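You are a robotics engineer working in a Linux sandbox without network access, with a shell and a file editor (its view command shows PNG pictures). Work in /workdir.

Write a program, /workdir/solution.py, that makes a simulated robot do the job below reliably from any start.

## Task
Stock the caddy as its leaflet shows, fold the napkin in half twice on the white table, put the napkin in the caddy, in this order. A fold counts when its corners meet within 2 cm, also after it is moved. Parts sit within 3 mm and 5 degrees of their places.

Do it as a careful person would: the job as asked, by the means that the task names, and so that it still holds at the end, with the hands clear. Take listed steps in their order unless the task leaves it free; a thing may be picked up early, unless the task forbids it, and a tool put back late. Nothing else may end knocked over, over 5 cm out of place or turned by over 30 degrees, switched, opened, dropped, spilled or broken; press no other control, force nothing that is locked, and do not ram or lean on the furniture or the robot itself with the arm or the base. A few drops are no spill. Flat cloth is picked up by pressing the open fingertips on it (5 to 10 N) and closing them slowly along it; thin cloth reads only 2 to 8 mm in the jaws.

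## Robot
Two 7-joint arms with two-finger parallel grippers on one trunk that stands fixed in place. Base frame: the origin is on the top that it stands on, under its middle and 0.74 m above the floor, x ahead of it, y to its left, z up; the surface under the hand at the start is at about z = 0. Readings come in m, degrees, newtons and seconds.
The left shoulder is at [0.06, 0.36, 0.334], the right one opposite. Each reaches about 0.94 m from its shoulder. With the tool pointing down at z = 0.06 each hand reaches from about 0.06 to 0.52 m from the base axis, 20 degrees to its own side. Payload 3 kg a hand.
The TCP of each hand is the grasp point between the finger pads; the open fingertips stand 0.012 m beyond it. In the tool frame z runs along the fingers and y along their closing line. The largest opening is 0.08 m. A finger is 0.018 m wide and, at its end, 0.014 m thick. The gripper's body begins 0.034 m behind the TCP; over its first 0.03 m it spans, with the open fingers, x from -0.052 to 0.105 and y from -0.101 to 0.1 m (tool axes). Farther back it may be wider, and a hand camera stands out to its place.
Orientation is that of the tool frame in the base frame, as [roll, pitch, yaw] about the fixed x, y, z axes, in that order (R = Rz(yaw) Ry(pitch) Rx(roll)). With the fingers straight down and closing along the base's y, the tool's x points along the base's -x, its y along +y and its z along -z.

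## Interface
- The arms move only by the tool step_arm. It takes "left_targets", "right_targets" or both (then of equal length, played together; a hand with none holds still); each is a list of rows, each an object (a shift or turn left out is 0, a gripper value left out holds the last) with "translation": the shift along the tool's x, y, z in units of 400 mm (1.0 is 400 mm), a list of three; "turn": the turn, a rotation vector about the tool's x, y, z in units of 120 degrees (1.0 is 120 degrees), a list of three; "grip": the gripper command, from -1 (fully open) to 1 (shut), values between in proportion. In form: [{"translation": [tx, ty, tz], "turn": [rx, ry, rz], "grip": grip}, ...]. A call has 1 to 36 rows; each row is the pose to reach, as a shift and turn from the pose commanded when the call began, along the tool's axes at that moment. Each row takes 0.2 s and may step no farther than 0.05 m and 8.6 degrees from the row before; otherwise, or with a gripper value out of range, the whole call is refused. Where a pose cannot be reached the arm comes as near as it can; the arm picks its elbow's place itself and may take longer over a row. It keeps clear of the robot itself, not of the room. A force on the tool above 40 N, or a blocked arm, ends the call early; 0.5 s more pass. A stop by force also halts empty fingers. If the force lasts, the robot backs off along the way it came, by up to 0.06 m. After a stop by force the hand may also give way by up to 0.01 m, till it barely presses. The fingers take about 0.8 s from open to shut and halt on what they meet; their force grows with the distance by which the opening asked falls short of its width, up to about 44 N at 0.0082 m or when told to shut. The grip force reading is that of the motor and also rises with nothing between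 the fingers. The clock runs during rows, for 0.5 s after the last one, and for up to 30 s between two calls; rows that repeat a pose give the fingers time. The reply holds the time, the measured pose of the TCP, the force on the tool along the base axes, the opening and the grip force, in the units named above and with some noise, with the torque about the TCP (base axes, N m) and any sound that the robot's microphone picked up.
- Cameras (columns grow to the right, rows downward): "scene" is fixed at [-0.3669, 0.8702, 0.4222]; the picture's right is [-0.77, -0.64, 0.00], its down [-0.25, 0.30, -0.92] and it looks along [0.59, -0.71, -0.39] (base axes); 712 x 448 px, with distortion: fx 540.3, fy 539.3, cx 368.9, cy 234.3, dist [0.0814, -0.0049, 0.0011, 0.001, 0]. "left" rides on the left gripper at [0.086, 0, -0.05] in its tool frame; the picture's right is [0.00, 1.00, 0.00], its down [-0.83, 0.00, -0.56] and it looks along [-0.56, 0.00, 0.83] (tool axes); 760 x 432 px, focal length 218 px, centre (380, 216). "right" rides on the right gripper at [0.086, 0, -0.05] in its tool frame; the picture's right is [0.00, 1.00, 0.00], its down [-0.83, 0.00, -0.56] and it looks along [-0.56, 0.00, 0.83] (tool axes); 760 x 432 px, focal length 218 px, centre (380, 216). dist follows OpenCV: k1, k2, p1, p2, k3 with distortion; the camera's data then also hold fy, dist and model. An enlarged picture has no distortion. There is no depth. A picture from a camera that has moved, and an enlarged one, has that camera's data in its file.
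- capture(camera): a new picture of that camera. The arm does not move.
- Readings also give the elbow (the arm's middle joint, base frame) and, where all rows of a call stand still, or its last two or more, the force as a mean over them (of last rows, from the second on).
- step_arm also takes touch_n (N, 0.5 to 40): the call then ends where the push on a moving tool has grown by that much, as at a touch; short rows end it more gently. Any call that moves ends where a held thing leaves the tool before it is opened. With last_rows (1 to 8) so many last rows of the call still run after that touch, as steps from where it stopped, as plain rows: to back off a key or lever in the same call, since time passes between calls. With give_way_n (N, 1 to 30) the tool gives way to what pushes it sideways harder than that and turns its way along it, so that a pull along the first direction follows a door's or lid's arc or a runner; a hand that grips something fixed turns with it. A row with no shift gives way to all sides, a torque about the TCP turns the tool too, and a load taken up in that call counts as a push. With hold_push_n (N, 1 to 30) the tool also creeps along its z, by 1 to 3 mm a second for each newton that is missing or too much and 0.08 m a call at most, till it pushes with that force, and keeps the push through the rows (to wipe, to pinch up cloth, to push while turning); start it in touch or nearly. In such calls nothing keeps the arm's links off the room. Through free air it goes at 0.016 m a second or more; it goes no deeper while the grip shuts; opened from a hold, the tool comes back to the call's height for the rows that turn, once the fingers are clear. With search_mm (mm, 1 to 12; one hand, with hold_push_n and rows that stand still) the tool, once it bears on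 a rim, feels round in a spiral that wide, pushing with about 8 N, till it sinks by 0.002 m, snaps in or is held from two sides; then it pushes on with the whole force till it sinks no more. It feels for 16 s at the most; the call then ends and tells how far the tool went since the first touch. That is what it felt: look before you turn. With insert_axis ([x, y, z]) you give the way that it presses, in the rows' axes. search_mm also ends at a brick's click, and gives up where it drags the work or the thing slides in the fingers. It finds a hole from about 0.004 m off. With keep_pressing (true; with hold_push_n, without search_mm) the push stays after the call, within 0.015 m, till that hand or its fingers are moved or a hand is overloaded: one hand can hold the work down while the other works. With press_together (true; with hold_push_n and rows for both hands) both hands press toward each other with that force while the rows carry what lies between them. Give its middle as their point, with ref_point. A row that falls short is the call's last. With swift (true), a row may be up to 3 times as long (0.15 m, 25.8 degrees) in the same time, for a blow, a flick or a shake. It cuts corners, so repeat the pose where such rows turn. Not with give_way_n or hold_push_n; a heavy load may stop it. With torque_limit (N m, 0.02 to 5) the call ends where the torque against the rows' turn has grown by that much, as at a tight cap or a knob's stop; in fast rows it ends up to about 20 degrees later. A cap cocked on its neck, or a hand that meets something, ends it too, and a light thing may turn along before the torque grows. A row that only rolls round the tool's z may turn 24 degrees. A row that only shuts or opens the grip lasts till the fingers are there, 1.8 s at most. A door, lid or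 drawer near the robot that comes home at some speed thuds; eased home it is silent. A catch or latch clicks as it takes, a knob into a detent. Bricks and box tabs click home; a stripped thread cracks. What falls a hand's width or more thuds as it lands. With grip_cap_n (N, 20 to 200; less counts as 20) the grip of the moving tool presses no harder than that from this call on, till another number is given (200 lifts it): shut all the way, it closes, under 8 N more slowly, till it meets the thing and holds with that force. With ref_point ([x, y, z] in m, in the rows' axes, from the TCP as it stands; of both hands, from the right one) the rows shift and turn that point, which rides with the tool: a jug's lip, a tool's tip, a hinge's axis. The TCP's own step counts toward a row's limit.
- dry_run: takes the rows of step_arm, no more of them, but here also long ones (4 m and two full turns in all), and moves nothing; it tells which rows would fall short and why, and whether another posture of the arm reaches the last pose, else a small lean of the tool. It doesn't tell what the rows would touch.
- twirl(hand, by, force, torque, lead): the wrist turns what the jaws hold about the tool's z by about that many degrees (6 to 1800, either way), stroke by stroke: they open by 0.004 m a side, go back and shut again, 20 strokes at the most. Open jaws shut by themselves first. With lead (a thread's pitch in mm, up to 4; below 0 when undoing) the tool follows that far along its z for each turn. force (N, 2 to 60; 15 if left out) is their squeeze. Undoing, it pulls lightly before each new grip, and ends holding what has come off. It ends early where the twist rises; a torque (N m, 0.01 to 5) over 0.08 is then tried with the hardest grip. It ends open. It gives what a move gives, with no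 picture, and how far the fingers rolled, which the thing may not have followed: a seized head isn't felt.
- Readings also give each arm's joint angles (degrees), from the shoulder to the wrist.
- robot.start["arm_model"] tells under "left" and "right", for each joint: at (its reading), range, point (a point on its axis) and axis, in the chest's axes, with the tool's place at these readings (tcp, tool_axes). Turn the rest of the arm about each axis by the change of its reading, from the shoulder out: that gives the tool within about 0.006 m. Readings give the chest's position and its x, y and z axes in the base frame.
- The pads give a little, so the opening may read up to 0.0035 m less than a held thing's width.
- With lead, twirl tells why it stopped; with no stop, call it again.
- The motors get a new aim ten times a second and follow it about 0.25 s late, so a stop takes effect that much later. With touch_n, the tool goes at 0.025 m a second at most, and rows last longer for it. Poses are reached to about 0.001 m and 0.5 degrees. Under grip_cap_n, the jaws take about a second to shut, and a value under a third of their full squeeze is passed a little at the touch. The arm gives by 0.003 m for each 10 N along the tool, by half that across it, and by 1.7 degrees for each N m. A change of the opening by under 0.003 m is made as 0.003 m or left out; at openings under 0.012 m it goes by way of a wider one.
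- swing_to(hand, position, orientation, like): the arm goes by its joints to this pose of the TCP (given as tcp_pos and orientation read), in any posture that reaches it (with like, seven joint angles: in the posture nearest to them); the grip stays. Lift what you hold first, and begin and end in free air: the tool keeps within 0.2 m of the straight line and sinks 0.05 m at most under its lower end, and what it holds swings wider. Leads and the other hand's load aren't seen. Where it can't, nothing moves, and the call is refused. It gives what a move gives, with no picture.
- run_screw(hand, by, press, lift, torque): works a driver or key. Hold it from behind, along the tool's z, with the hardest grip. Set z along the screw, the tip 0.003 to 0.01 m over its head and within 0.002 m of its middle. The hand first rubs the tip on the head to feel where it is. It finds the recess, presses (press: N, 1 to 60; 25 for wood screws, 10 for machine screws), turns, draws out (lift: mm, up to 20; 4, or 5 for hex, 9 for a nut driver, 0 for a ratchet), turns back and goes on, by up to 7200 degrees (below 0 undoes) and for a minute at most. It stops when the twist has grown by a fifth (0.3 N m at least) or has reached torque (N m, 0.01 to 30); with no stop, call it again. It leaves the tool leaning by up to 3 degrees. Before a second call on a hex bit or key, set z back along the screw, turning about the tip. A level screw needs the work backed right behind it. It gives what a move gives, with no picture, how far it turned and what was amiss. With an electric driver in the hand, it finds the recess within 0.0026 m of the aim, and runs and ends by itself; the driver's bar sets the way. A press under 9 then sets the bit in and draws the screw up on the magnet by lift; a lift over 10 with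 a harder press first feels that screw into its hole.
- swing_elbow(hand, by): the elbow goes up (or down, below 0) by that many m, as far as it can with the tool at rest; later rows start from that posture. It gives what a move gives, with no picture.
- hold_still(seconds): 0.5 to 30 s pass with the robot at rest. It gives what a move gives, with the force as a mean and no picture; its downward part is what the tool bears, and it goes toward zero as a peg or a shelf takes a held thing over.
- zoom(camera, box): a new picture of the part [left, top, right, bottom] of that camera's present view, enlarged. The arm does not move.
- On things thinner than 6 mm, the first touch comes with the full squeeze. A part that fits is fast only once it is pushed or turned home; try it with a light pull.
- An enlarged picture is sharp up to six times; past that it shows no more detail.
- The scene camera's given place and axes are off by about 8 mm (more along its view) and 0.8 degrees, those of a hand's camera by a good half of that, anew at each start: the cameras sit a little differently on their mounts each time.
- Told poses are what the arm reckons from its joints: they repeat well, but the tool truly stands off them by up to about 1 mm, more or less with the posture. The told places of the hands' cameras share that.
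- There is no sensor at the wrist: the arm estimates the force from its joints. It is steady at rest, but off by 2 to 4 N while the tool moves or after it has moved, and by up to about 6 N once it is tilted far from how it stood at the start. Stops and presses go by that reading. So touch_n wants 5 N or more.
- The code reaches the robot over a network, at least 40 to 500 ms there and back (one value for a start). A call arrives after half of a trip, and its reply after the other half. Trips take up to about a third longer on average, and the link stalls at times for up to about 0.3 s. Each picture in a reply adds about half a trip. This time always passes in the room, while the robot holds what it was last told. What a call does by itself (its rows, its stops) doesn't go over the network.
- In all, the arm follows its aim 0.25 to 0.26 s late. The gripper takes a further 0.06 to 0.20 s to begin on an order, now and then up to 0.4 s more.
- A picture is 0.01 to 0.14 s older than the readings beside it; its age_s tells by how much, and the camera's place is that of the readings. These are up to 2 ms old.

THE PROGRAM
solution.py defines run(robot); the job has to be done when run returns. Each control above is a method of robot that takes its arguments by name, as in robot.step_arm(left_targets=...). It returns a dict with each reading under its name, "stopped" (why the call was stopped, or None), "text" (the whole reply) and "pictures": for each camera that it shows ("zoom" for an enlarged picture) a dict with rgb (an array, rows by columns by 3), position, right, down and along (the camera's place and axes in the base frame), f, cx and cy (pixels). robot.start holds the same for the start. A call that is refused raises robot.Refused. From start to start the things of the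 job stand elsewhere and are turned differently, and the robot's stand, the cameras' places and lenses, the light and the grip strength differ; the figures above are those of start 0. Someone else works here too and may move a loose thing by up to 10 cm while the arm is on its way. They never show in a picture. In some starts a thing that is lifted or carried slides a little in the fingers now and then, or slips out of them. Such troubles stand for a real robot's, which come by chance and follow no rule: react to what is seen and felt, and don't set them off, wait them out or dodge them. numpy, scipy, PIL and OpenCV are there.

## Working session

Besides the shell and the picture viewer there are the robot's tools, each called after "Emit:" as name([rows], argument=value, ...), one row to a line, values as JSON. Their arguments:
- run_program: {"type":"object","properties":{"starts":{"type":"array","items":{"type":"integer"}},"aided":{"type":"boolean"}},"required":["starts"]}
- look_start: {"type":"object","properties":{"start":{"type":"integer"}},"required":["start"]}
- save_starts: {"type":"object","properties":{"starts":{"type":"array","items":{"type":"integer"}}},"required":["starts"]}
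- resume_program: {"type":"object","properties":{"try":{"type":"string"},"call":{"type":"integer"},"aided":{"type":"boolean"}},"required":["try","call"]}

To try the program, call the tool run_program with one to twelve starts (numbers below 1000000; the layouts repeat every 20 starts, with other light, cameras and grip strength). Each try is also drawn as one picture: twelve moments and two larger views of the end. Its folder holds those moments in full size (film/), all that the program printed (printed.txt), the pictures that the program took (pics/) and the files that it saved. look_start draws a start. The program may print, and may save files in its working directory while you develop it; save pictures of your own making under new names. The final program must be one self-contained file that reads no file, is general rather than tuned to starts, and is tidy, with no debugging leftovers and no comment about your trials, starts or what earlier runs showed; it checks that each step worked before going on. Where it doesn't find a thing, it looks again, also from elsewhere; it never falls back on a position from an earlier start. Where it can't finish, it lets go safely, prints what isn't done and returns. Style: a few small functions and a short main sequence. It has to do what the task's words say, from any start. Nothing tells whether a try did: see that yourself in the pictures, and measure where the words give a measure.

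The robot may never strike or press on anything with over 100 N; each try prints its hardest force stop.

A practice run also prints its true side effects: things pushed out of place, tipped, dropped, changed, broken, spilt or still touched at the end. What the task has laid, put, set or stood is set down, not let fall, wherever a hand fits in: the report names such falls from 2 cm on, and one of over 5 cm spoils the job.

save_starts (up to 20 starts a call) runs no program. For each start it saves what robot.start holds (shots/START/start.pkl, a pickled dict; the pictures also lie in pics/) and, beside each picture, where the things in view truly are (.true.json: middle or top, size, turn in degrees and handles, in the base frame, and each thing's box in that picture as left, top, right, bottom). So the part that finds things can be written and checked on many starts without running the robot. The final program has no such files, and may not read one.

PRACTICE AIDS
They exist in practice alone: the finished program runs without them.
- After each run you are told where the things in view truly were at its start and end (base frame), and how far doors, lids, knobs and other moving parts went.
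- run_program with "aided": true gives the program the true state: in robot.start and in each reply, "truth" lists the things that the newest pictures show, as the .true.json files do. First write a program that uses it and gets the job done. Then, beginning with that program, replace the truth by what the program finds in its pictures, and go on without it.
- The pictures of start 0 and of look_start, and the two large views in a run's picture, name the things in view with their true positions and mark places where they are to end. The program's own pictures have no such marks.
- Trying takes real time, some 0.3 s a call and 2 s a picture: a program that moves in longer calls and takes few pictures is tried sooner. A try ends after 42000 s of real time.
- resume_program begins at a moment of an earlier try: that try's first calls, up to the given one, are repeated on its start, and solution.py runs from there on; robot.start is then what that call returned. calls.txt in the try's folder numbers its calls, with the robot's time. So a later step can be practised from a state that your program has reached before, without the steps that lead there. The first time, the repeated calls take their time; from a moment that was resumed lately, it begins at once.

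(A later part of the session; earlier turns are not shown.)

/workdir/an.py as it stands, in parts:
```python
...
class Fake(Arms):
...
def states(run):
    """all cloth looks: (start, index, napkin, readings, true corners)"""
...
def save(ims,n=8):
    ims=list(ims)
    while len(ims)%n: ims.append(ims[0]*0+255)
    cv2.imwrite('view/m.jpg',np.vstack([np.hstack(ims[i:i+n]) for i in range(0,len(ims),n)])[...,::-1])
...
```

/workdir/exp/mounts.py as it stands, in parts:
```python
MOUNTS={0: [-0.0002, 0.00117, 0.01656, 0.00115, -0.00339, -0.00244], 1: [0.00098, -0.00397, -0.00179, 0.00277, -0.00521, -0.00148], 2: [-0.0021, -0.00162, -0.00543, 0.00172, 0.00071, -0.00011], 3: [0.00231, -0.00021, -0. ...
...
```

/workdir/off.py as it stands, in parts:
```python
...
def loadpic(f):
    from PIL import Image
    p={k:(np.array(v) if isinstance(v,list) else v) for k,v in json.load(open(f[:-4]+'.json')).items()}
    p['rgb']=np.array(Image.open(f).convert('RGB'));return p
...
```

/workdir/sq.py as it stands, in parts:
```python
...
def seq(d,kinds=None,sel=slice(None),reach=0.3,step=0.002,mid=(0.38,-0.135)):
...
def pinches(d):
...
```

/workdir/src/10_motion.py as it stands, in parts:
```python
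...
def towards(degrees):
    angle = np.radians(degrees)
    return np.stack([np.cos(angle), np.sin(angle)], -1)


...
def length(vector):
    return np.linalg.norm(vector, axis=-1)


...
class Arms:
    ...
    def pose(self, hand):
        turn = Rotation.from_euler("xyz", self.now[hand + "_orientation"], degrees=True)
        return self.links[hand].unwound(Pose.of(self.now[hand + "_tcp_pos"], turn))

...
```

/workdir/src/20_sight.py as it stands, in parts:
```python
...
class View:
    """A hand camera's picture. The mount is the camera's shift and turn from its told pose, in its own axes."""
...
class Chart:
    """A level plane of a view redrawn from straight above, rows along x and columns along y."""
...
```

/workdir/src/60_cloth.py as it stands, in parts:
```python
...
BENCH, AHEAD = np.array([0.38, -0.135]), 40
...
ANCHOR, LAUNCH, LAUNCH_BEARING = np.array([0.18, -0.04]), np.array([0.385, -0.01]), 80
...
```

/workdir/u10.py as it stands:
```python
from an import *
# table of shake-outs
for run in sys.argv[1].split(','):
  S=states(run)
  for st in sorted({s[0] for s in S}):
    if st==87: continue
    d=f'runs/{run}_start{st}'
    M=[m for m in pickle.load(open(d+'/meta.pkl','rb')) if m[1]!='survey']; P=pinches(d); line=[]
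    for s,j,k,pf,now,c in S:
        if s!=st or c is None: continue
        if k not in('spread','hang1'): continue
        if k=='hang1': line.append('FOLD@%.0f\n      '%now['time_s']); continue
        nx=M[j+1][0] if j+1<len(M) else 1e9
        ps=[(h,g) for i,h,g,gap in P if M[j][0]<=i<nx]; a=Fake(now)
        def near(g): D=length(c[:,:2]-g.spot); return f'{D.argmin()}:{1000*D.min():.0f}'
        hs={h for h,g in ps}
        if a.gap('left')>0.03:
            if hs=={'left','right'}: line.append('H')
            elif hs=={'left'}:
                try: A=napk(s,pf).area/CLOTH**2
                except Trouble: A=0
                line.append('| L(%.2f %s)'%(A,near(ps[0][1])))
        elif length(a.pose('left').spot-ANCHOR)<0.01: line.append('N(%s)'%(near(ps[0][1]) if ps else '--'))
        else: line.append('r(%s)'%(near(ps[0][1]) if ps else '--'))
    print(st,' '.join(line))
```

```bash
cd /workdir && grep -v '^\.$' runs/109_start78/printed.txt | head -60; echo ------; grep -v '^\.$' runs/109_start89/printed.txt | head -60
```

```text
     search 0.35/0.13     search 0.30/0.11     search 0.24/0.01     search 0.36/0.10     search 0.36/0.11     search 0.68/0.56     search 0.56/0.20     search 0.57/0.13salt shaker 18.9
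     sighted [0.1 0.3] 0.48/0.48
     sighted [ 0.2 -0.6] 0.48/0.48
     lowered [0 0] -0.3
     sighted [0.2 1.2] 0.49/0.49
pepper shaker 48.7
     sighted [0.4 0.8] 0.48/0.48
     sighted [-0.1 -0.1] 0.45/0.45
     lowered [0 0] -0.6
     sighted [0.6 0.2] 0.49/0.49
sauce bottle 74.3
     sighted [0.8 0.3] 0.51/0.51
     sighted [0.6 0.5] 0.28/0.28
TROUBLE a move ended early: stopped in row 8 (right hand): the held thing left the tool; the commanded pose is now the measured one
     search 0.08/0.06     search 0.00/0.00     search 0.15/0.13     search 0.56/0.15     search 0.57/0.14     search 0.66/0.65     search 0.65/0.30     search 0.61/0.15sauce bottle 121.2
     sighted [ 1.3 -0.6] 0.50/0.50
     sighted [4.4 1.3] 0.08/0.12
TROUBLE something is not where it should stand
     search 0.16/0.15     search 0.56/0.13     search 0.57/0.14     search 0.69/0.66     search 0.66/0.31     search 0.59/0.15sauce bottle 177.0
     sighted [ 1.2 -0.8] 0.49/0.49
     sighted [-2.7 -2. ] 0.14/0.29
TROUBLE something is not where it should stand
     search 0.08/0.06     search 0.00/0.00     search 0.15/0.14     search 0.56/0.16     search 0.61/0.13     search 0.69/0.64     search 0.64/0.30     search 0.62/0.14sauce bottle 231.1
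     sighted [ 1.3 -0.6] 0.52/0.52
     sighted [4.2 1.2] 0.03/0.12
TROUBLE something is not where it should stand
     search 0.14/0.14     search 0.54/0.15     search 0.63/0.14     search 0.70/0.65     search 0.65/0.30     search 0.62/0.16sauce bottle 285.0
     sighted [ 1.1 -0.8] 0.49/0.49
     sighted [-0.5 -3.7] 0.03/0.12
TROUBLE something is not where it should stand
     search 0.08/0.07     search 0.00/0.00     search 0.15/0.11     search 0.54/0.15     search 0.56/0.12     search 0.69/0.68     search 0.68/0.29     search 0.58/0.13sauce bottle 342.9
     sighted [ 1.5 -0.5] 0.49/0.49
     sighted [3.4 3.5] 0.10/0.16
TROUBLE something is not where it should stand
Not done: the caddy is not fully stocked, and the napkin is neither folded nor put in, because something is not where it should stand.
real 477.7481167316437 05:53:55
                                                                                                                                                                                                                                                                                                                                                                                                                                                                                                                                                                                                                                                                                                                                                                                                                                                                                                                                                                                                                                                                                                                                                                                                                                                                                                                                                                                                                                                                                                                                                                                                                  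                                                                                                                                                                                                                                                                                                                                                                                                                                                                                                                                                                                                                                                                                                                                                                                                                                                                                                                                                                                  
------
     search 0.32/0.15     search 0.33/0.16     search 0.25/0.07     search 0.42/0.17     search 0.37/0.11     search 0.42/0.37     search 0.37/0.19     search 0.39/0.10salt shaker 19.7
     sighted [0.6 1.1] 0.47/0.47
     sighted [0.5 0.2] 0.45/0.45
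TROUBLE the salt shaker slid in the fingers
     search 0.13/0.13     search 0.36/0.13     search 0.21/0.01     search 0.55/0.10     search 0.43/0.11     search 0.58/0.58     search 0.58/0.19     search 0.54/0.10salt shaker 59.4
     sighted [0.4 0.2] 0.30/0.30
     sighted [-1.2  4.4] 0.13/0.28
TROUBLE something is not where it should stand
     search 0.24/0.22     search 0.39/0.21     search 0.31/0.14     search 0.57/0.16     search 0.62/0.14     search 0.64/0.58     search 0.58/0.25     search 0.60/0.14salt shaker 104.3
     sighted [0.3 0.3] 0.24/0.31
     sighted [-3.4  2.9] 0.19/0.39
TROUBLE something is not where it should stand
     search 0.14/0.13     search 0.39/0.11     search 0.24/0.01     search 0.54/0.10     search 0.44/0.12     search 0.60/0.59     search 0.59/0.18     search 0.58/0.11salt shaker 156.2
     sighted [0.4 0. ] 0.23/0.28
     sighted [ 4.5 -0.3] 0.13/0.18
TROUBLE something is not where it should stand
     search 0.23/0.22     search 0.39/0.21     search 0.31/0.14     search 0.56/0.16     search 0.64/0.13     search 0.64/0.62     search 0.62/0.28     search 0.59/0.13salt shaker 206.5
     sighted [0.1 0.5] 0.26/0.32
     sighted [-4.4  0.8] 0.00/0.41
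TROUBLE something is not where it should stand
     search 0.14/0.14     search 0.38/0.12     search 0.20/0.01     search 0.53/0.11     search 0.46/0.11     search 0.61/0.60     search 0.60/0.20     search 0.57/0.10salt shaker 251.4
     sighted [0.3 0.7] 0.26/0.28
     sighted [3.1 2.4] 0.19/0.23
TROUBLE the salt shaker is not between the fingers
Not done: the caddy is not fully stocked, and the napkin is neither folded nor put in, because the salt shaker is not between the fingers.
real 359.2480070590973 05:51:58
                                                                                                                                                                                                                                                                                                                                                                                                                                                                                                                                                                                                                                                                                                                                                                                                                                                                                                                                                                                                                                                                                                                                                                                                                                                                                                                                                                                                                                                                                                                                                                                                                                                                                                                                                                                                                                                                                                                                                       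                                                                                                                                                                                                                                                                                                                                                                                                                                                                                                                                                                                                                                             
```

```bash
cd /workdir && for s in 79 80 82 83 84 86 88; do echo == $s; grep -E 'GAPS|TIME|shape' runs/109_start$s/printed.txt | grep -v 'GAPS spread' | tail -17 | cut -c1-150 | sed "s/'//g"; done
```

```text
== 79
   shape [290, 322, 297, 333] [2, 4, 3, 1] 5 dg -11
   GAPS fold1 {03: 4, 12: 9}
   shape [161, 332, 165, 334] [1, 4, 3, 2] 5 dg 4
   GAPS fold1 {03: 5, 12: 10}
   shape [162, 334, 163, 325] [1, 7, 4, 3] 6 dg 5
   GAPS fold2 {01: 5, 02: 13, 03: 5, 12: 7, 13: 5, 23: 12}
   shape [165, 165, 165, 166] [1, 1, 2, 2] 6 dg 8
   GAPS fold3 {01: 6, 02: 13, 03: 6, 12: 7, 13: 6, 23: 12}
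   shape [167, 169, 166, 163] [1, 2, 3, 1] 4 dg 5
   GAPS pinch {01: 8, 02: 16, 03: 5, 12: 8, 13: 8, 23: 14}
   GAPS gate {01: 8, 02: 16, 03: 5, 12: 8, 13: 8, 23: 14}
   GAPS in {01: 10, 02: 19, 03: 4, 12: 12, 13: 10, 23: 17}
   GAPS TRAY {01: 8, 02: 15, 03: 4, 12: 11, 13: 8, 23: 12}
   shape [152, 169, 171, 163] [5, 3, 3, 12] 12 dg 5
TIME 840.2
== 80
   shape [279, 321, 288, 334] [1, 16, 4, 2] 13 dg 3
   shape [291, 338, 270, 319] [2, 9, 3, 0] 15 dg -5
   shape [296, 328, 291, 333] [5, 15, 3, 1] 11 dg -11
   GAPS fold1 {03: 6, 12: 14}
   shape [164, 334, 164, 337] [2, 10, 4, 1] 8 dg -2
   GAPS fold1 {03: 5, 12: 14}
   shape [165, 335, 164, 328] [1, 13, 6, 3] 10 dg -2
   GAPS fold2 {01: 15, 02: 9, 03: 5, 12: 9, 13: 14, 23: 10}
   shape [172, 169, 165, 163] [1, 3, 4, 3] 4 dg 2
   GAPS fold3 {01: 15, 02: 9, 03: 5, 12: 8, 13: 14, 23: 10}
   shape [170, 169, 167, 165] [1, 3, 3, 4] 5 dg 5
   GAPS pinch {01: 17, 02: 14, 03: 5, 12: 6, 13: 15, 23: 13}
   GAPS gate {01: 16, 02: 15, 03: 5, 12: 5, 13: 15, 23: 14}
   GAPS in {01: 17, 02: 17, 03: 3, 12: 2, 13: 16, 23: 16}
   GAPS TRAY {01: 17, 02: 17, 03: 3, 12: 2, 13: 16, 23: 16}
   shape [159, 156, 173, 167] [5, 3, 2, 14] 12 dg 17
TIME 1072.2
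== 82
   shape [231, 336, 263, 308] [5, 5, 7, 2] 31 dg 26
   shape [291, 323, 296, 334] [0, 4, 1, 2] 7 dg -16
   GAPS fold1 {01: 14, 23: 12}
   shape [159, 338, 164, 336] [1, 2, 2, 3] 9 dg -3
   GAPS fold1 {01: 14, 23: 13}
   shape [162, 341, 162, 326] [3, 4, 4, 6] 9 dg -2
   GAPS fold2 {01: 5, 02: 10, 03: 3, 12: 9, 13: 6, 23: 12}
   shape [161, 163, 167, 170] [7, 3, 4, 6] 6 dg 6
   GAPS fold3 {01: 5, 02: 11, 03: 2, 12: 10, 13: 5, 23: 12}
   shape [162, 164, 168, 171] [6, 4, 4, 7] 6 dg 9
   GAPS pinch {01: 5, 02: 14, 03: 4, 12: 9, 13: 3, 23: 12}
   GAPS gate {01: 6, 02: 16, 03: 6, 12: 10, 13: 3, 23: 11}
   GAPS in {01: 6, 02: 17, 03: 9, 12: 12, 13: 7, 23: 9}
   GAPS TRAY {01: 6, 02: 18, 03: 9, 12: 13, 13: 7, 23: 10}
   shape [163, 166, 164, 153] [6, 5, 4, 1] 6 dg 2
TIME 583.1
== 83
   shape [262, 334, 260, 327] [2, 1, 2, 4] 7 dg -10
   shape [253, 331, 240, 332] [1, 4, 2, 3] 9 dg 0
   shape [298, 331, 298, 333] [3, 4, 4, 2] 6 dg -8
   GAPS fold1 {01: 6, 23: 7}
   shape [166, 337, 165, 337] [2, 8, 4, 2] 6 dg 0
   GAPS fold1 {01: 6, 23: 5}
   shape [168, 338, 165, 330] [2, 11, 4, 2] 8 dg 2
   GAPS fold2 {01: 5, 02: 13, 03: 14, 12: 13, 13: 14, 23: 2}
   shape [172, 167, 166, 167] [3, 4, 3, 1] 4 dg 2
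   GAPS fold3 {01: 5, 02: 13, 03: 14, 12: 13, 13: 14, 23: 1}
   shape [171, 169, 167, 168] [3, 4, 3, 2] 5 dg 3
   GAPS pinch {01: 5, 02: 13, 03: 13, 12: 12, 13: 13, 23: 2}
   GAPS gate {01: 6, 02: 13, 03: 14, 12: 11, 13: 13, 23: 4}
   GAPS in {01: 2, 02: 13, 03: 14, 12: 12, 13: 14, 23: 5}
   GAPS TRAY {01: 2, 02: 13, 03: 14, 12: 12, 13: 14, 23: 5}
   shape [162, 168, 171, 164] [3, 4, 3, 4] 7 dg 5
TIME 870.2
== 84
   shape [295, 324, 257, 269] [14, 11, 13, 3] 59 dg -11
   shape [294, 325, 294, 329] [0, 4, 3, 1] 9 dg -7
   GAPS fold1 {01: 8, 23: 7}
   shape [163, 334, 165, 334] [1, 1, 1, 1] 7 dg -1
   GAPS fold1 {01: 8, 23: 7}
   shape [163, 335, 164, 327] [2, 3, 0, 2] 7 dg -1
   GAPS fold2 {01: 3, 02: 16, 03: 14, 12: 14, 13: 13, 23: 7}
   shape [165, 168, 172, 168] [10, 2, 2, 7] 8 dg 6
   GAPS fold3 {01: 4, 02: 16, 03: 14, 12: 14, 13: 13, 23: 6}
   shape [165, 170, 174, 170] [11, 3, 0, 9] 10 dg 7
   GAPS pinch {01: 5, 02: 15, 03: 13, 12: 14, 13: 13, 23: 6}
   GAPS gate {01: 4, 02: 14, 03: 12, 12: 14, 13: 13, 23: 6}
   GAPS in {01: 7, 02: 14, 03: 14, 12: 14, 13: 15, 23: 4}
   GAPS TRAY {01: 7, 02: 15, 03: 14, 12: 15, 13: 15, 23: 3}
   shape [157, 160, 168, 154] [5, 1, 7, 3] 7 dg -11
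TIME 547.4
== 86
   shape [303, 332, 265, 285] [6, 3, 16, 12] 44 dg -35
   shape [298, 332, 295, 329] [0, 4, 3, 3] 8 dg -9
   GAPS fold1 {01: 4, 23: 8}
   shape [165, 333, 167, 337] [1, 2, 2, 1] 9 dg 0
   GAPS fold1 {01: 4, 23: 7}
   shape [164, 335, 166, 328] [0, 4, 5, 3] 8 dg 0
   GAPS fold2 {01: 11, 02: 21, 03: 18, 12: 10, 13: 10, 23: 7}
   shape [163, 169, 169, 170] [9, 2, 3, 4] 7 dg 3
   GAPS fold3 {01: 10, 02: 20, 03: 18, 12: 10, 13: 11, 23: 7}
   shape [163, 171, 169, 170] [9, 3, 3, 4] 8 dg 3
   GAPS pinch {01: 9, 02: 19, 03: 15, 12: 10, 13: 9, 23: 8}
   GAPS gate {01: 7, 02: 22, 03: 19, 12: 18, 13: 16, 23: 7}
   GAPS in {01: 10, 02: 17, 03: 14, 12: 13, 13: 12, 23: 5}
   GAPS TRAY {01: 10, 02: 18, 03: 16, 12: 13, 13: 12, 23: 4}
   shape [158, 165, 165, 156] [4, 3, 5, 1] 6 dg 0
TIME 548.4
== 88
   shape [236, 315, 277, 320] [4, 20, 3, 3] 17 dg 15
   shape [271, 330, 283, 321] [1, 18, 9, 2] 15 dg 6
   shape [295, 327, 298, 331] [2, 2, 5, 1] 5 dg -15
   GAPS fold1 {01: 8, 23: 7}
   shape [165, 337, 164, 336] [2, 5, 2, 2] 11 dg -8
   GAPS fold1 {01: 7, 23: 6}
   shape [166, 341, 163, 328] [1, 8, 5, 4] 10 dg -8
   GAPS fold2 {01: 15, 02: 18, 03: 16, 12: 6, 13: 3, 23: 7}
   shape [164, 168, 169, 173] [9, 3, 5, 6] 8 dg 6
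   GAPS fold3 {01: 15, 02: 18, 03: 16, 12: 6, 13: 4, 23: 7}
   shape [163, 169, 168, 175] [8, 4, 2, 7] 7 dg 10
   GAPS pinch {01: 12, 02: 14, 03: 12, 12: 6, 13: 3, 23: 7}
   GAPS gate {01: 15, 02: 19, 03: 15, 12: 6, 13: 3, 23: 7}
   GAPS in {01: 12, 02: 16, 03: 15, 12: 7, 13: 7, 23: 4}
   GAPS TRAY {01: 12, 02: 15, 03: 14, 12: 7, 13: 7, 23: 4}
   shape [163, 161, 161, 157] [2, 5, 2, 3] 5 dg -3
TIME 848.7
```

```bash
cd /workdir && python3 u10.py 108,109; ls u*.py; head -30 u4.py u5.py u6.py
```

```text
66 | L(0.21 2:45) r(0:97) N(1:36) H H | L(0.70 3:44) r(1:107) N(0:34) H H H H FOLD@724
       | L(0.19 3:29) r(0:96) r(1:18) N(0:35)
67 | L(0.21 2:46) r(1:72) N(1:40) H H FOLD@418
       | L(0.16 1:63) r(3:37) N(2:41) | L(0.37 3:39) r(0:66) N(--) | L(0.62 0:59) r(--) r(--) | L(0.27 3:45) r(0:27) N(0:31) | L(0.62 2:39) r(0:138) N(1:37) H H FOLD@1100
      
68 | L(0.22 2:45) r(3:48) r(1:44) N(1:37) H H H H FOLD@495
       | L(0.17 1:16) r(1:47) N(3:38) H H H FOLD@904
       | L(0.27 0:165) r(--) r(--) | L(0.21 3:40) r(0:32)
69 | L(0.21 2:46) r(0:95) N(1:25) H H FOLD@453
       | L(0.17 1:102) r(--) r(--) | L(0.19 1:88) r(--) r(--) | L(0.26 0:12) r(--) r(--) | L(0.16 2:58) r(2:24) r(3:103) N(--) | L(0.44 3:28) r(0:78) N(0:34) | L(0.59 3:11) r(0:127) N(2:25)
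70 | L(0.21 2:46) r(1:133) N(1:39) H H FOLD@408
       | L(0.19 0:42) r(--) r(--) | L(0.19 1:32) r(0:75) N(0:36) H H H H FOLD@946
       | L(0.26 0:134) r(1:84) r(3:28)
71 | L(0.21 2:46) r(1:104) r(3:104) N(--) | L(0.32 3:65) r(--) r(--) | L(0.26 1:49) r(0:14) N(0:25) H H H H FOLD@631
       | L(0.13 3:53) r(--) r(--) | L(0.16 0:23) r(--) r(--) | L(0.19 3:36) r(--) r(--) | L(0.12 1:49) r(--) r(--) | L(0.20 3:39) r(1:79) N(2:41)
72 | L(0.21 2:45) r(3:93) r(3:56) N(1:35) H H FOLD@552
       | L(0.20 2:47) r(1:36) N(3:34) | L(0.56 1:75) r(--) r(--) | L(0.33 3:8) r(0:80) N(--) | L(0.31 0:36) r(3:123) N(--)
73 | L(0.21 2:46) r(3:39) N(1:32) | L(0.67 3:35) r(1:98) N(0:37) H H FOLD@453
       | L(0.19 0:50) r(3:81) N(3:42) | L(0.44 0:39) r(1:34) N(3:32) H H FOLD@914
      
74 | L(0.21 2:46) r(3:35) N(1:38) H H H H FOLD@482
       | L(0.15 1:62) r(3:51) r(--) | L(0.25 2:79) r(--) r(--) | L(0.24 0:57) r(3:99) N(0:68) | L(0.61 3:57) r(0:102) N(2:41) | L(0.57 2:43) r(1:91) r(0:66) N(1:36) H
75 | L(0.21 2:44) r(3:59) N(--) | L(0.34 0:36) r(2:93) N(3:31) H H H H H FOLD@566
       | L(0.19 2:43) r(--) r(--) | L(0.21 2:44) r(3:55) r(3:11) N(1:35) | L(0.54 1:20) r(3:92) N(0:34) H H
76 | L(0.21 2:46) r(1:108) N(--) | L(0.32 0:36) r(1:100) N(3:27) | L(0.37 0:69) r(2:49) N(1:43) | L(0.43 2:37) r(3:89) r(1:14) N(3:34) H H FOLD@659
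       | L(0.22 2:42) r(0:93) N(--) | L(0.57 1:77) r(--) r(--) | L(0.30 2:63) r(3:73) N(--) | L(0.60 0:15) r(1:90)
77 | L(0.21 2:47) r(1:80) N(1:39) H H FOLD@481
       | L(0.22 1:54) r(2:66) N(2:49) | L(0.48 3:32) r(0:59) N(2:44) | L(0.36 3:40) r(1:65) N(0:33)
79 | L(0.21 2:47) r(3:31) N(--) H | L(0.65 1:66) r(0:112) N(--) | L(0.50 2:44) r(0:34) N(1:32) | L(0.52 0:37) r(3:81) N(1:78) H H FOLD@693
      
80 | L(0.21 2:45) r(1:93) N(1:40) H | L(0.83 2:42) r(0:89) N(3:33) | L(0.58 1:102) r(--) r(--) | L(0.33 3:28) r(1:72) r(2:48) N(1:38) | L(0.33 1:97) r(--) r(--) | L(0.19 2:57) r(3:63) N(--) | L(0.35 0:30) r(3:64) N(1:68) H H H H FOLD@928
      
81 | L(0.21 2:58) r(--) r(--) | L(0.19 0:24) r(2:24) r(3:38) N(--) | L(0.34 2:91) r(3:27) N(--) | L(0.31 0:62) r(1:61) r(2:22) N(--) | L(0.43 1:71) r(3:85) N(--) | L(0.33 3:33) r(1:41) r(2:40) N(0:36) | L(0.76 2:35) r(0:111) N(3:33) | L(0.67 0:73) r(3:80) N(--) | L(0.56 0:35) r(2:71) r(2:28) N(--) | L(0.49 1:18) r(--)
82 | L(0.21 2:47) r(1:117) N(1:74) H H FOLD@436
      
83 | L(0.22 2:46) r(1:95) r(1:50) N(--) | L(0.36 3:40) r(2:89) N(--) | L(0.34 3:148) r(--) r(--) | L(0.25 2:41) r(3:18) N(2:43) H H H H H FOLD@722
      
84 | L(0.21 2:45) r(3:42) r(1:47) N(1:40) H H FOLD@407
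      
85 | L(0.21 2:59) r(1:55) r(--) | L(0.24 1:40) r(0:35) N(3:34) | L(0.29 0:7) r(1:60) r(0:63) N(3:60) | L(0.32 0:43) r(3:47) N(3:36) | L(0.69 0:60) r(2:56) N(3:22) | L(0.28 1:39) r(0:37) N(2:63) H H FOLD@883
       | L(0.48 0:40) r(0:25) N(0:38) H H | L(0.88 1:42) r(0:68)
86 | L(0.21 2:46) r(1:11) N(1:36) H H FOLD@402
      
88 | L(0.21 2:46) r(1:49) N(1:37) H H FOLD@412
       | L(0.48 3:34) r(0:59) N(1:30) H H H H FOLD@696
      
u1.py
u10.py
u2.py
u3.py
u4.py
u5.py
u6.py
u7.py
u8.py
u9.py
==> u4.py <==
from sq import *
import sys
rows=[]
for s in sys.argv[2:]:
    ims=story(f'runs/{sys.argv[1]}_start{s}',kinds=('spread','fold1','fold2','fetch'))
    ks=[m[0] for m in metas(f'runs/{sys.argv[1]}_start{s}') if m[0] in ('spread','fold1','fold2','fetch')]
    i=len(ks)-1-ks[::-1].index('fetch') if s!='73' else ks.index('fetch')+2
    rows+=[cv2.resize(x,(195,195),interpolation=cv2.INTER_AREA) for x in ims[i:i+20]]
    while len(rows)%10: rows.append(rows[0]*0+255)
cv2.imwrite('view/m.jpg',np.vstack([np.hstack(rows[i:i+10]) for i in range(0,len(rows),10)])[...,::-1])

==> u5.py <==
from an import *
S=states(sys.argv[1]); rows=[]
for spec in sys.argv[2:]:
    st,ci=map(int,spec.split(':')); ims=[]
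    d=f'runs/{sys.argv[1]}_start{st}'
    M=[m for m in pickle.load(open(d+'/meta.pkl','rb')) if m[1]!='survey']; P=pinches(d)
    for s,j,k,pf,now,c in S:
        if s!=st: continue
        if k!='spread': break
        v=View(loadpic(pf),np.array(MOUNTS.get(s,[0]*6),float)); ch=Chart(v,c[ci,:2],0.06,0.002,0.06/80)
        im=np.ascontiguousarray(ch.rgb.astype(np.uint8))
        for i,h,g,gap in P:
            if M[j][0]<=i<M[j+1][0]:
                a=towards(g.yaw+90)*0.0315
                for e in(-1,1):
                    b=np.array([px(ch,g.spot+e*a+x*towards(g.yaw)+y*towards(g.yaw+90)) for x,y in((.009,.007),(.009,-.007),(-.009,-.007),(-.009,.007))]); cv2.polylines(im,[b],True,(0,200,0),1)
        q=v.spots(v.pixels(c[ci]),0.002); cv2.circle(im,px(ch,q),2,(0,0,255),-1)
        cv2.putText(im,f'{s}/{j} c{ci} z{c[ci,2]*1000:.0f}',(3,12),0,0.45,(0,0,0),1); ims.append(im)
    ims=ims[-12:]
    while len(ims)%12: ims.append(ims[0]*0+255)
    rows+=ims
save(rows,12)

==> u6.py <==
from an import *
# every corner that a pad came near: picture + measures
out=[]
for run in sys.argv[1].split(','):
  S=states(run)
  for st in sorted({s[0] for s in S}):
    d=f'runs/{run}_start{st}'
    M=[m for m in pickle.load(open(d+'/meta.pkl','rb')) if m[1]!='survey']; P=pinches(d)
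    for s,j,k,pf,now,c in S:
        if s!=st or k!='spread' or j+1>=len(M) or c is None: continue
        for i,h,g,gap in P:
            if not M[j][0]<=i<M[j+1][0]: continue
            try: n=napk(s,pf)
            except Trouble: continue
            pads=[g.spot+e*towards(g.yaw+90)*0.0315 for e in(-1,1)]
            D=np.array([length(c[:,:2]-p) for p in pads]).min(0); ci=D.argmin()
            if D[ci]>0.05: continue
            tips=n.tips; t=min(tips,key=lambda t:length(t.spot-c[ci,:2])) if tips else None
            v=View(loadpic(pf),np.array(MOUNTS.get(s,[0]*6),float)); ch=Chart(v,c[ci,:2],0.06,0.002,0.06/80)
            im=np.ascontiguousarray(ch.rgb.astype(np.uint8))
            for p in pads:
                b=np.array([px(ch,p+x*towards(g.yaw)+y*towards(g.yaw+90)) for x,y in((.009,.007),(.009,-.007),(-.009,-.007),(-.009,.007))]); cv2.polylines(im,[b],True,(0,200,0),1)
            q=v.spots(v.pixels(c[ci]),0.002); cv2.circle(im,px(ch,q),2,(0,0,255),-1)
            cv2.putText(im,f'{s}/{j} c{ci} z{c[ci,2]*1000:.0f} d{D[ci]*1000:.0f}',(3,12),0,0.42,(0,0,0),1)
            if t: cv2.putText(im,f'm{t.merit:.2f} {1000*length(t.spot-c[ci,:2]):.0f}',(3,155),0,0.45,(0,0,200),1)
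            out.append((run,s,j,ci,c[ci,2],D[ci],t.merit if t else -1,im))
pickle.dump(out,open('view/u6.pkl','wb')); print(len(out))
odd=sorted([o for o in out if o[3]%2],key=lambda o:o[6]); print(len(odd))
save([o[-1] for o in odd][:96],12)
```

```bash
cd /workdir && cat > u11.py <<'EOF'
from an import *
# shake-outs whose N pinch was made but no smoothing followed: pictures L, r, N, after
rows=[]
for run in sys.argv[1].split(','):
  S=states(run)
  for st in sorted({s[0] for s in S}):
    d=f'runs/{run}_start{st}'
    M=[m for m in pickle.load(open(d+'/meta.pkl','rb')) if m[1]!='survey']; P=pinches(d); seq=[]
    for s,j,k,pf,now,c in S:
        if s!=st or c is None or k not in('spread','hang1'): continue
        nx=M[j+1][0] if j+1<len(M) else 1e9
        ps=[(h,g,gap) for i,h,g,gap in P if M[j][0]<=i<nx]; a=Fake(now); hs={p[0] for p in ps}
        kind='F' if k=='hang1' else ('H' if len(hs)==2 else 'L' if hs else '-') if a.gap('left')>0.03 else ('N' if ps else 'n') if length(a.pose('left').spot-ANCHOR)<0.01 else 'r'
        seq.append((kind,s,j,pf,c,ps,a))
    def im(e):
        kind,s,j,pf,c,ps,a=e
        ch=Chart(View(loadpic(pf),np.array(MOUNTS.get(s,[0]*6),float)),BENCH+(0,0.02),0.28,0.002,0.002)
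        im=np.ascontiguousarray(ch.rgb.astype(np.uint8))
        for h,g,gap in ps: b=towards(g.yaw+90)*0.03; cv2.line(im,px(ch,g.spot-b),px(ch,g.spot+b),(0,200,0) if h=='right' else (0,120,255),3)
        for i,q in enumerate(c): cv2.circle(im,px(ch,q),3,(0,0,255),-1); cv2.putText(im,str(i),px(ch,q),0,0.55,(0,0,255),2)
        cv2.putText(im,f"{s}/{j} {kind} "+' '.join('%.1f'%(1000*p[2]) for p in ps),(3,272),0,0.6,(0,90,0),2); return cv2.resize(im,(220,220),interpolation=cv2.INTER_AREA)
    for i,e in enumerate(seq[:-1]):
        if e[0]==sys.argv[2] and seq[i+1][0] in sys.argv[3]:
            l=max([k for k in range(i) if seq[k][0]=='L'],default=None)
            if l is None: continue
            g=seq[l][5][0][1]; D=length(seq[l][4][:,:2]-g.spot).min()
            if D<0.05: rows.append((st,im(seq[l]),im(e),im(seq[i+1])))
print(len(rows)); lo=int(sys.argv[4])
save([x for r in rows[lo:lo+18] for x in r[1:]],9)
EOF
python3 u11.py 109,108 N L 0
```

```text
19
```

View /workdir/view/m.jpg

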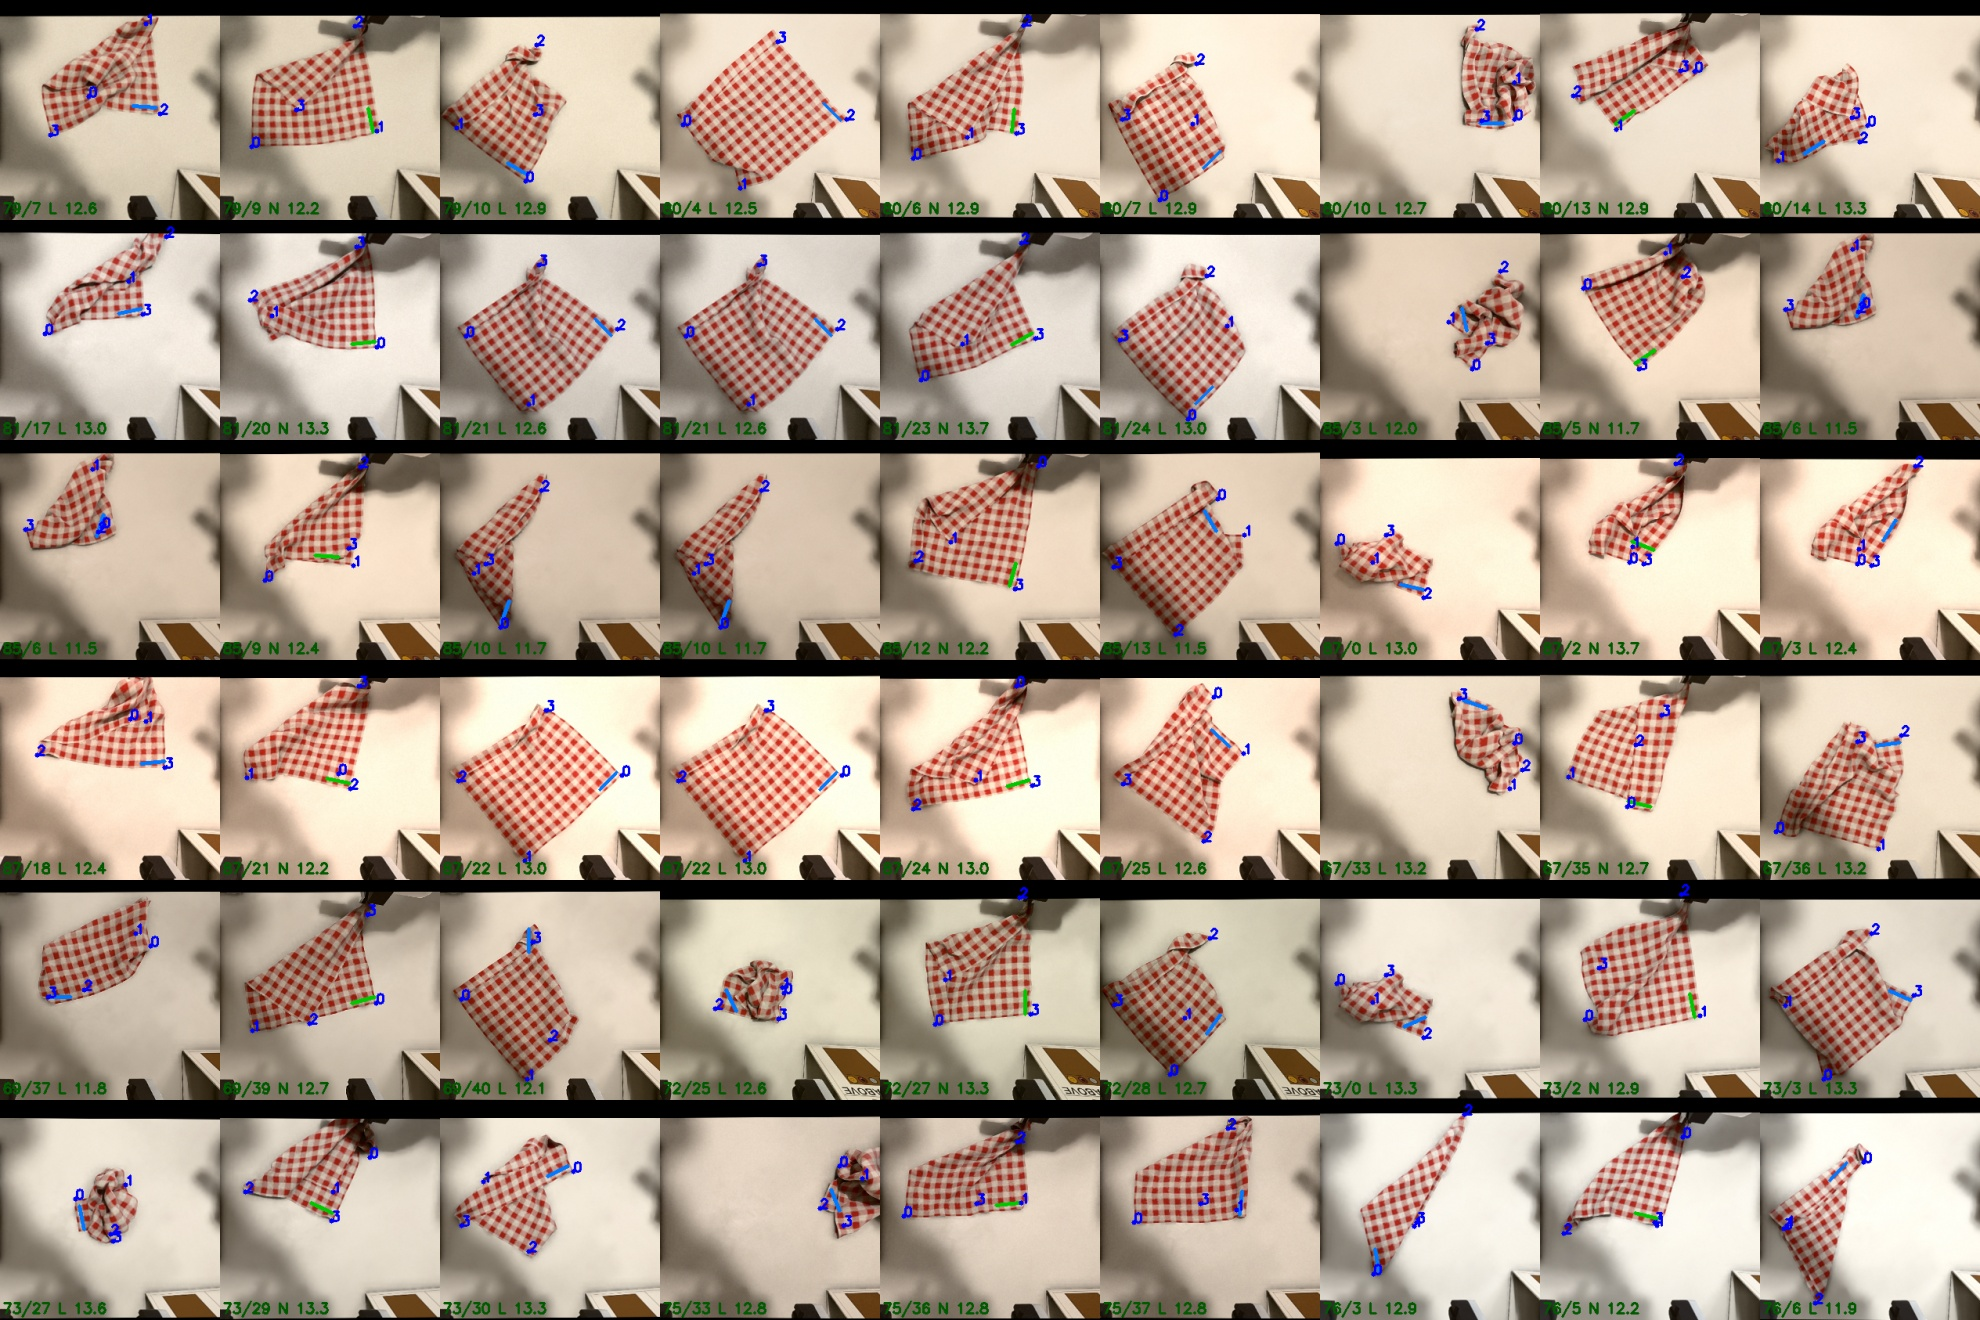

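```bash
cd /workdir && python3 u11.py 109,108 N H 0
```

```text
30
```

View /workdir/view/m.jpg

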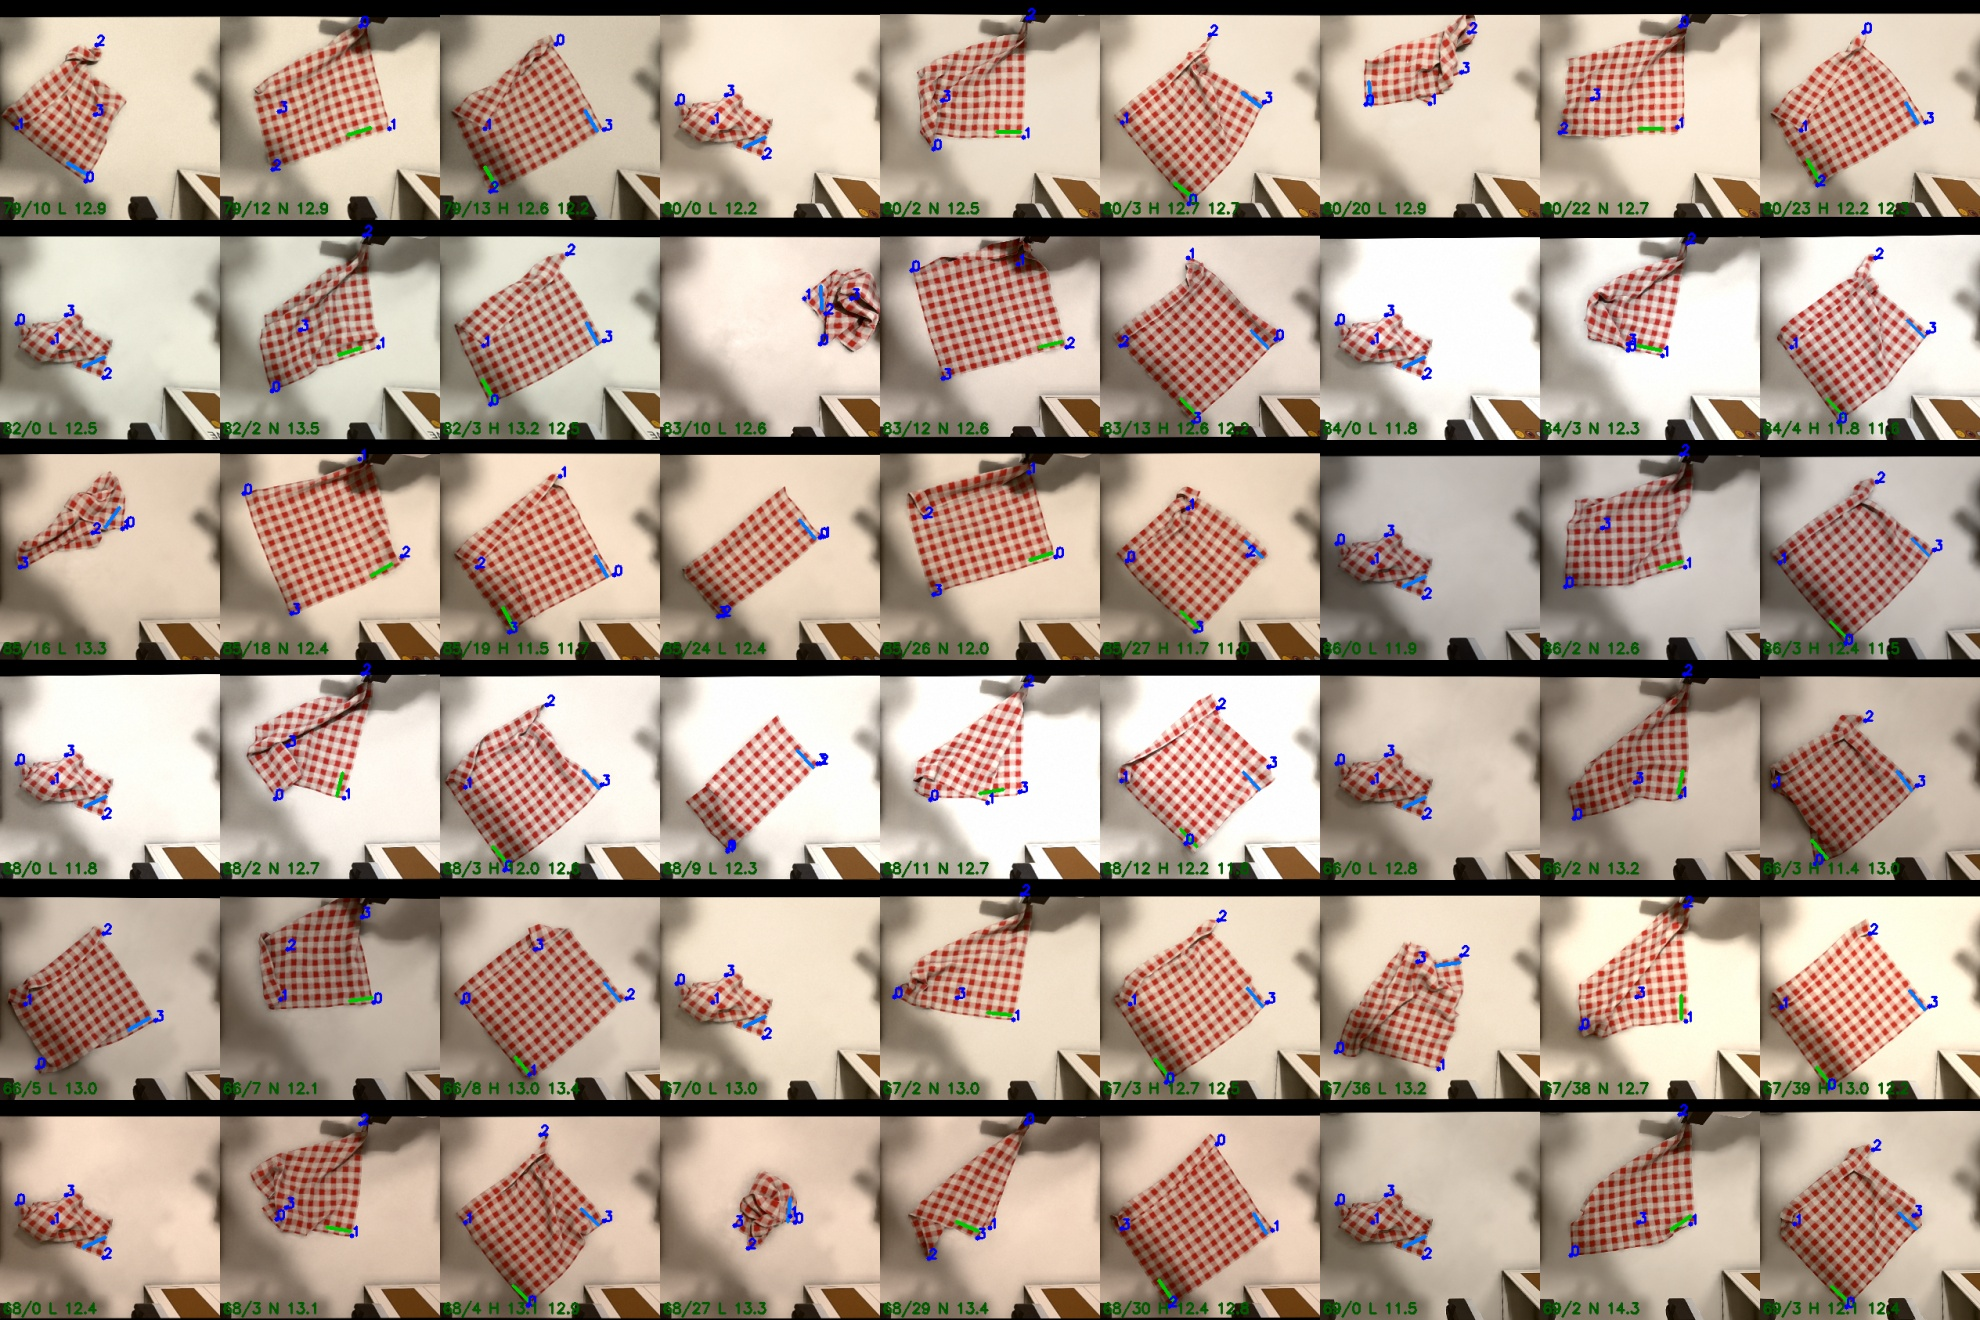

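```bash
cd /workdir; python3 u11.py 109,108 n LH 0
```

```text
13
```

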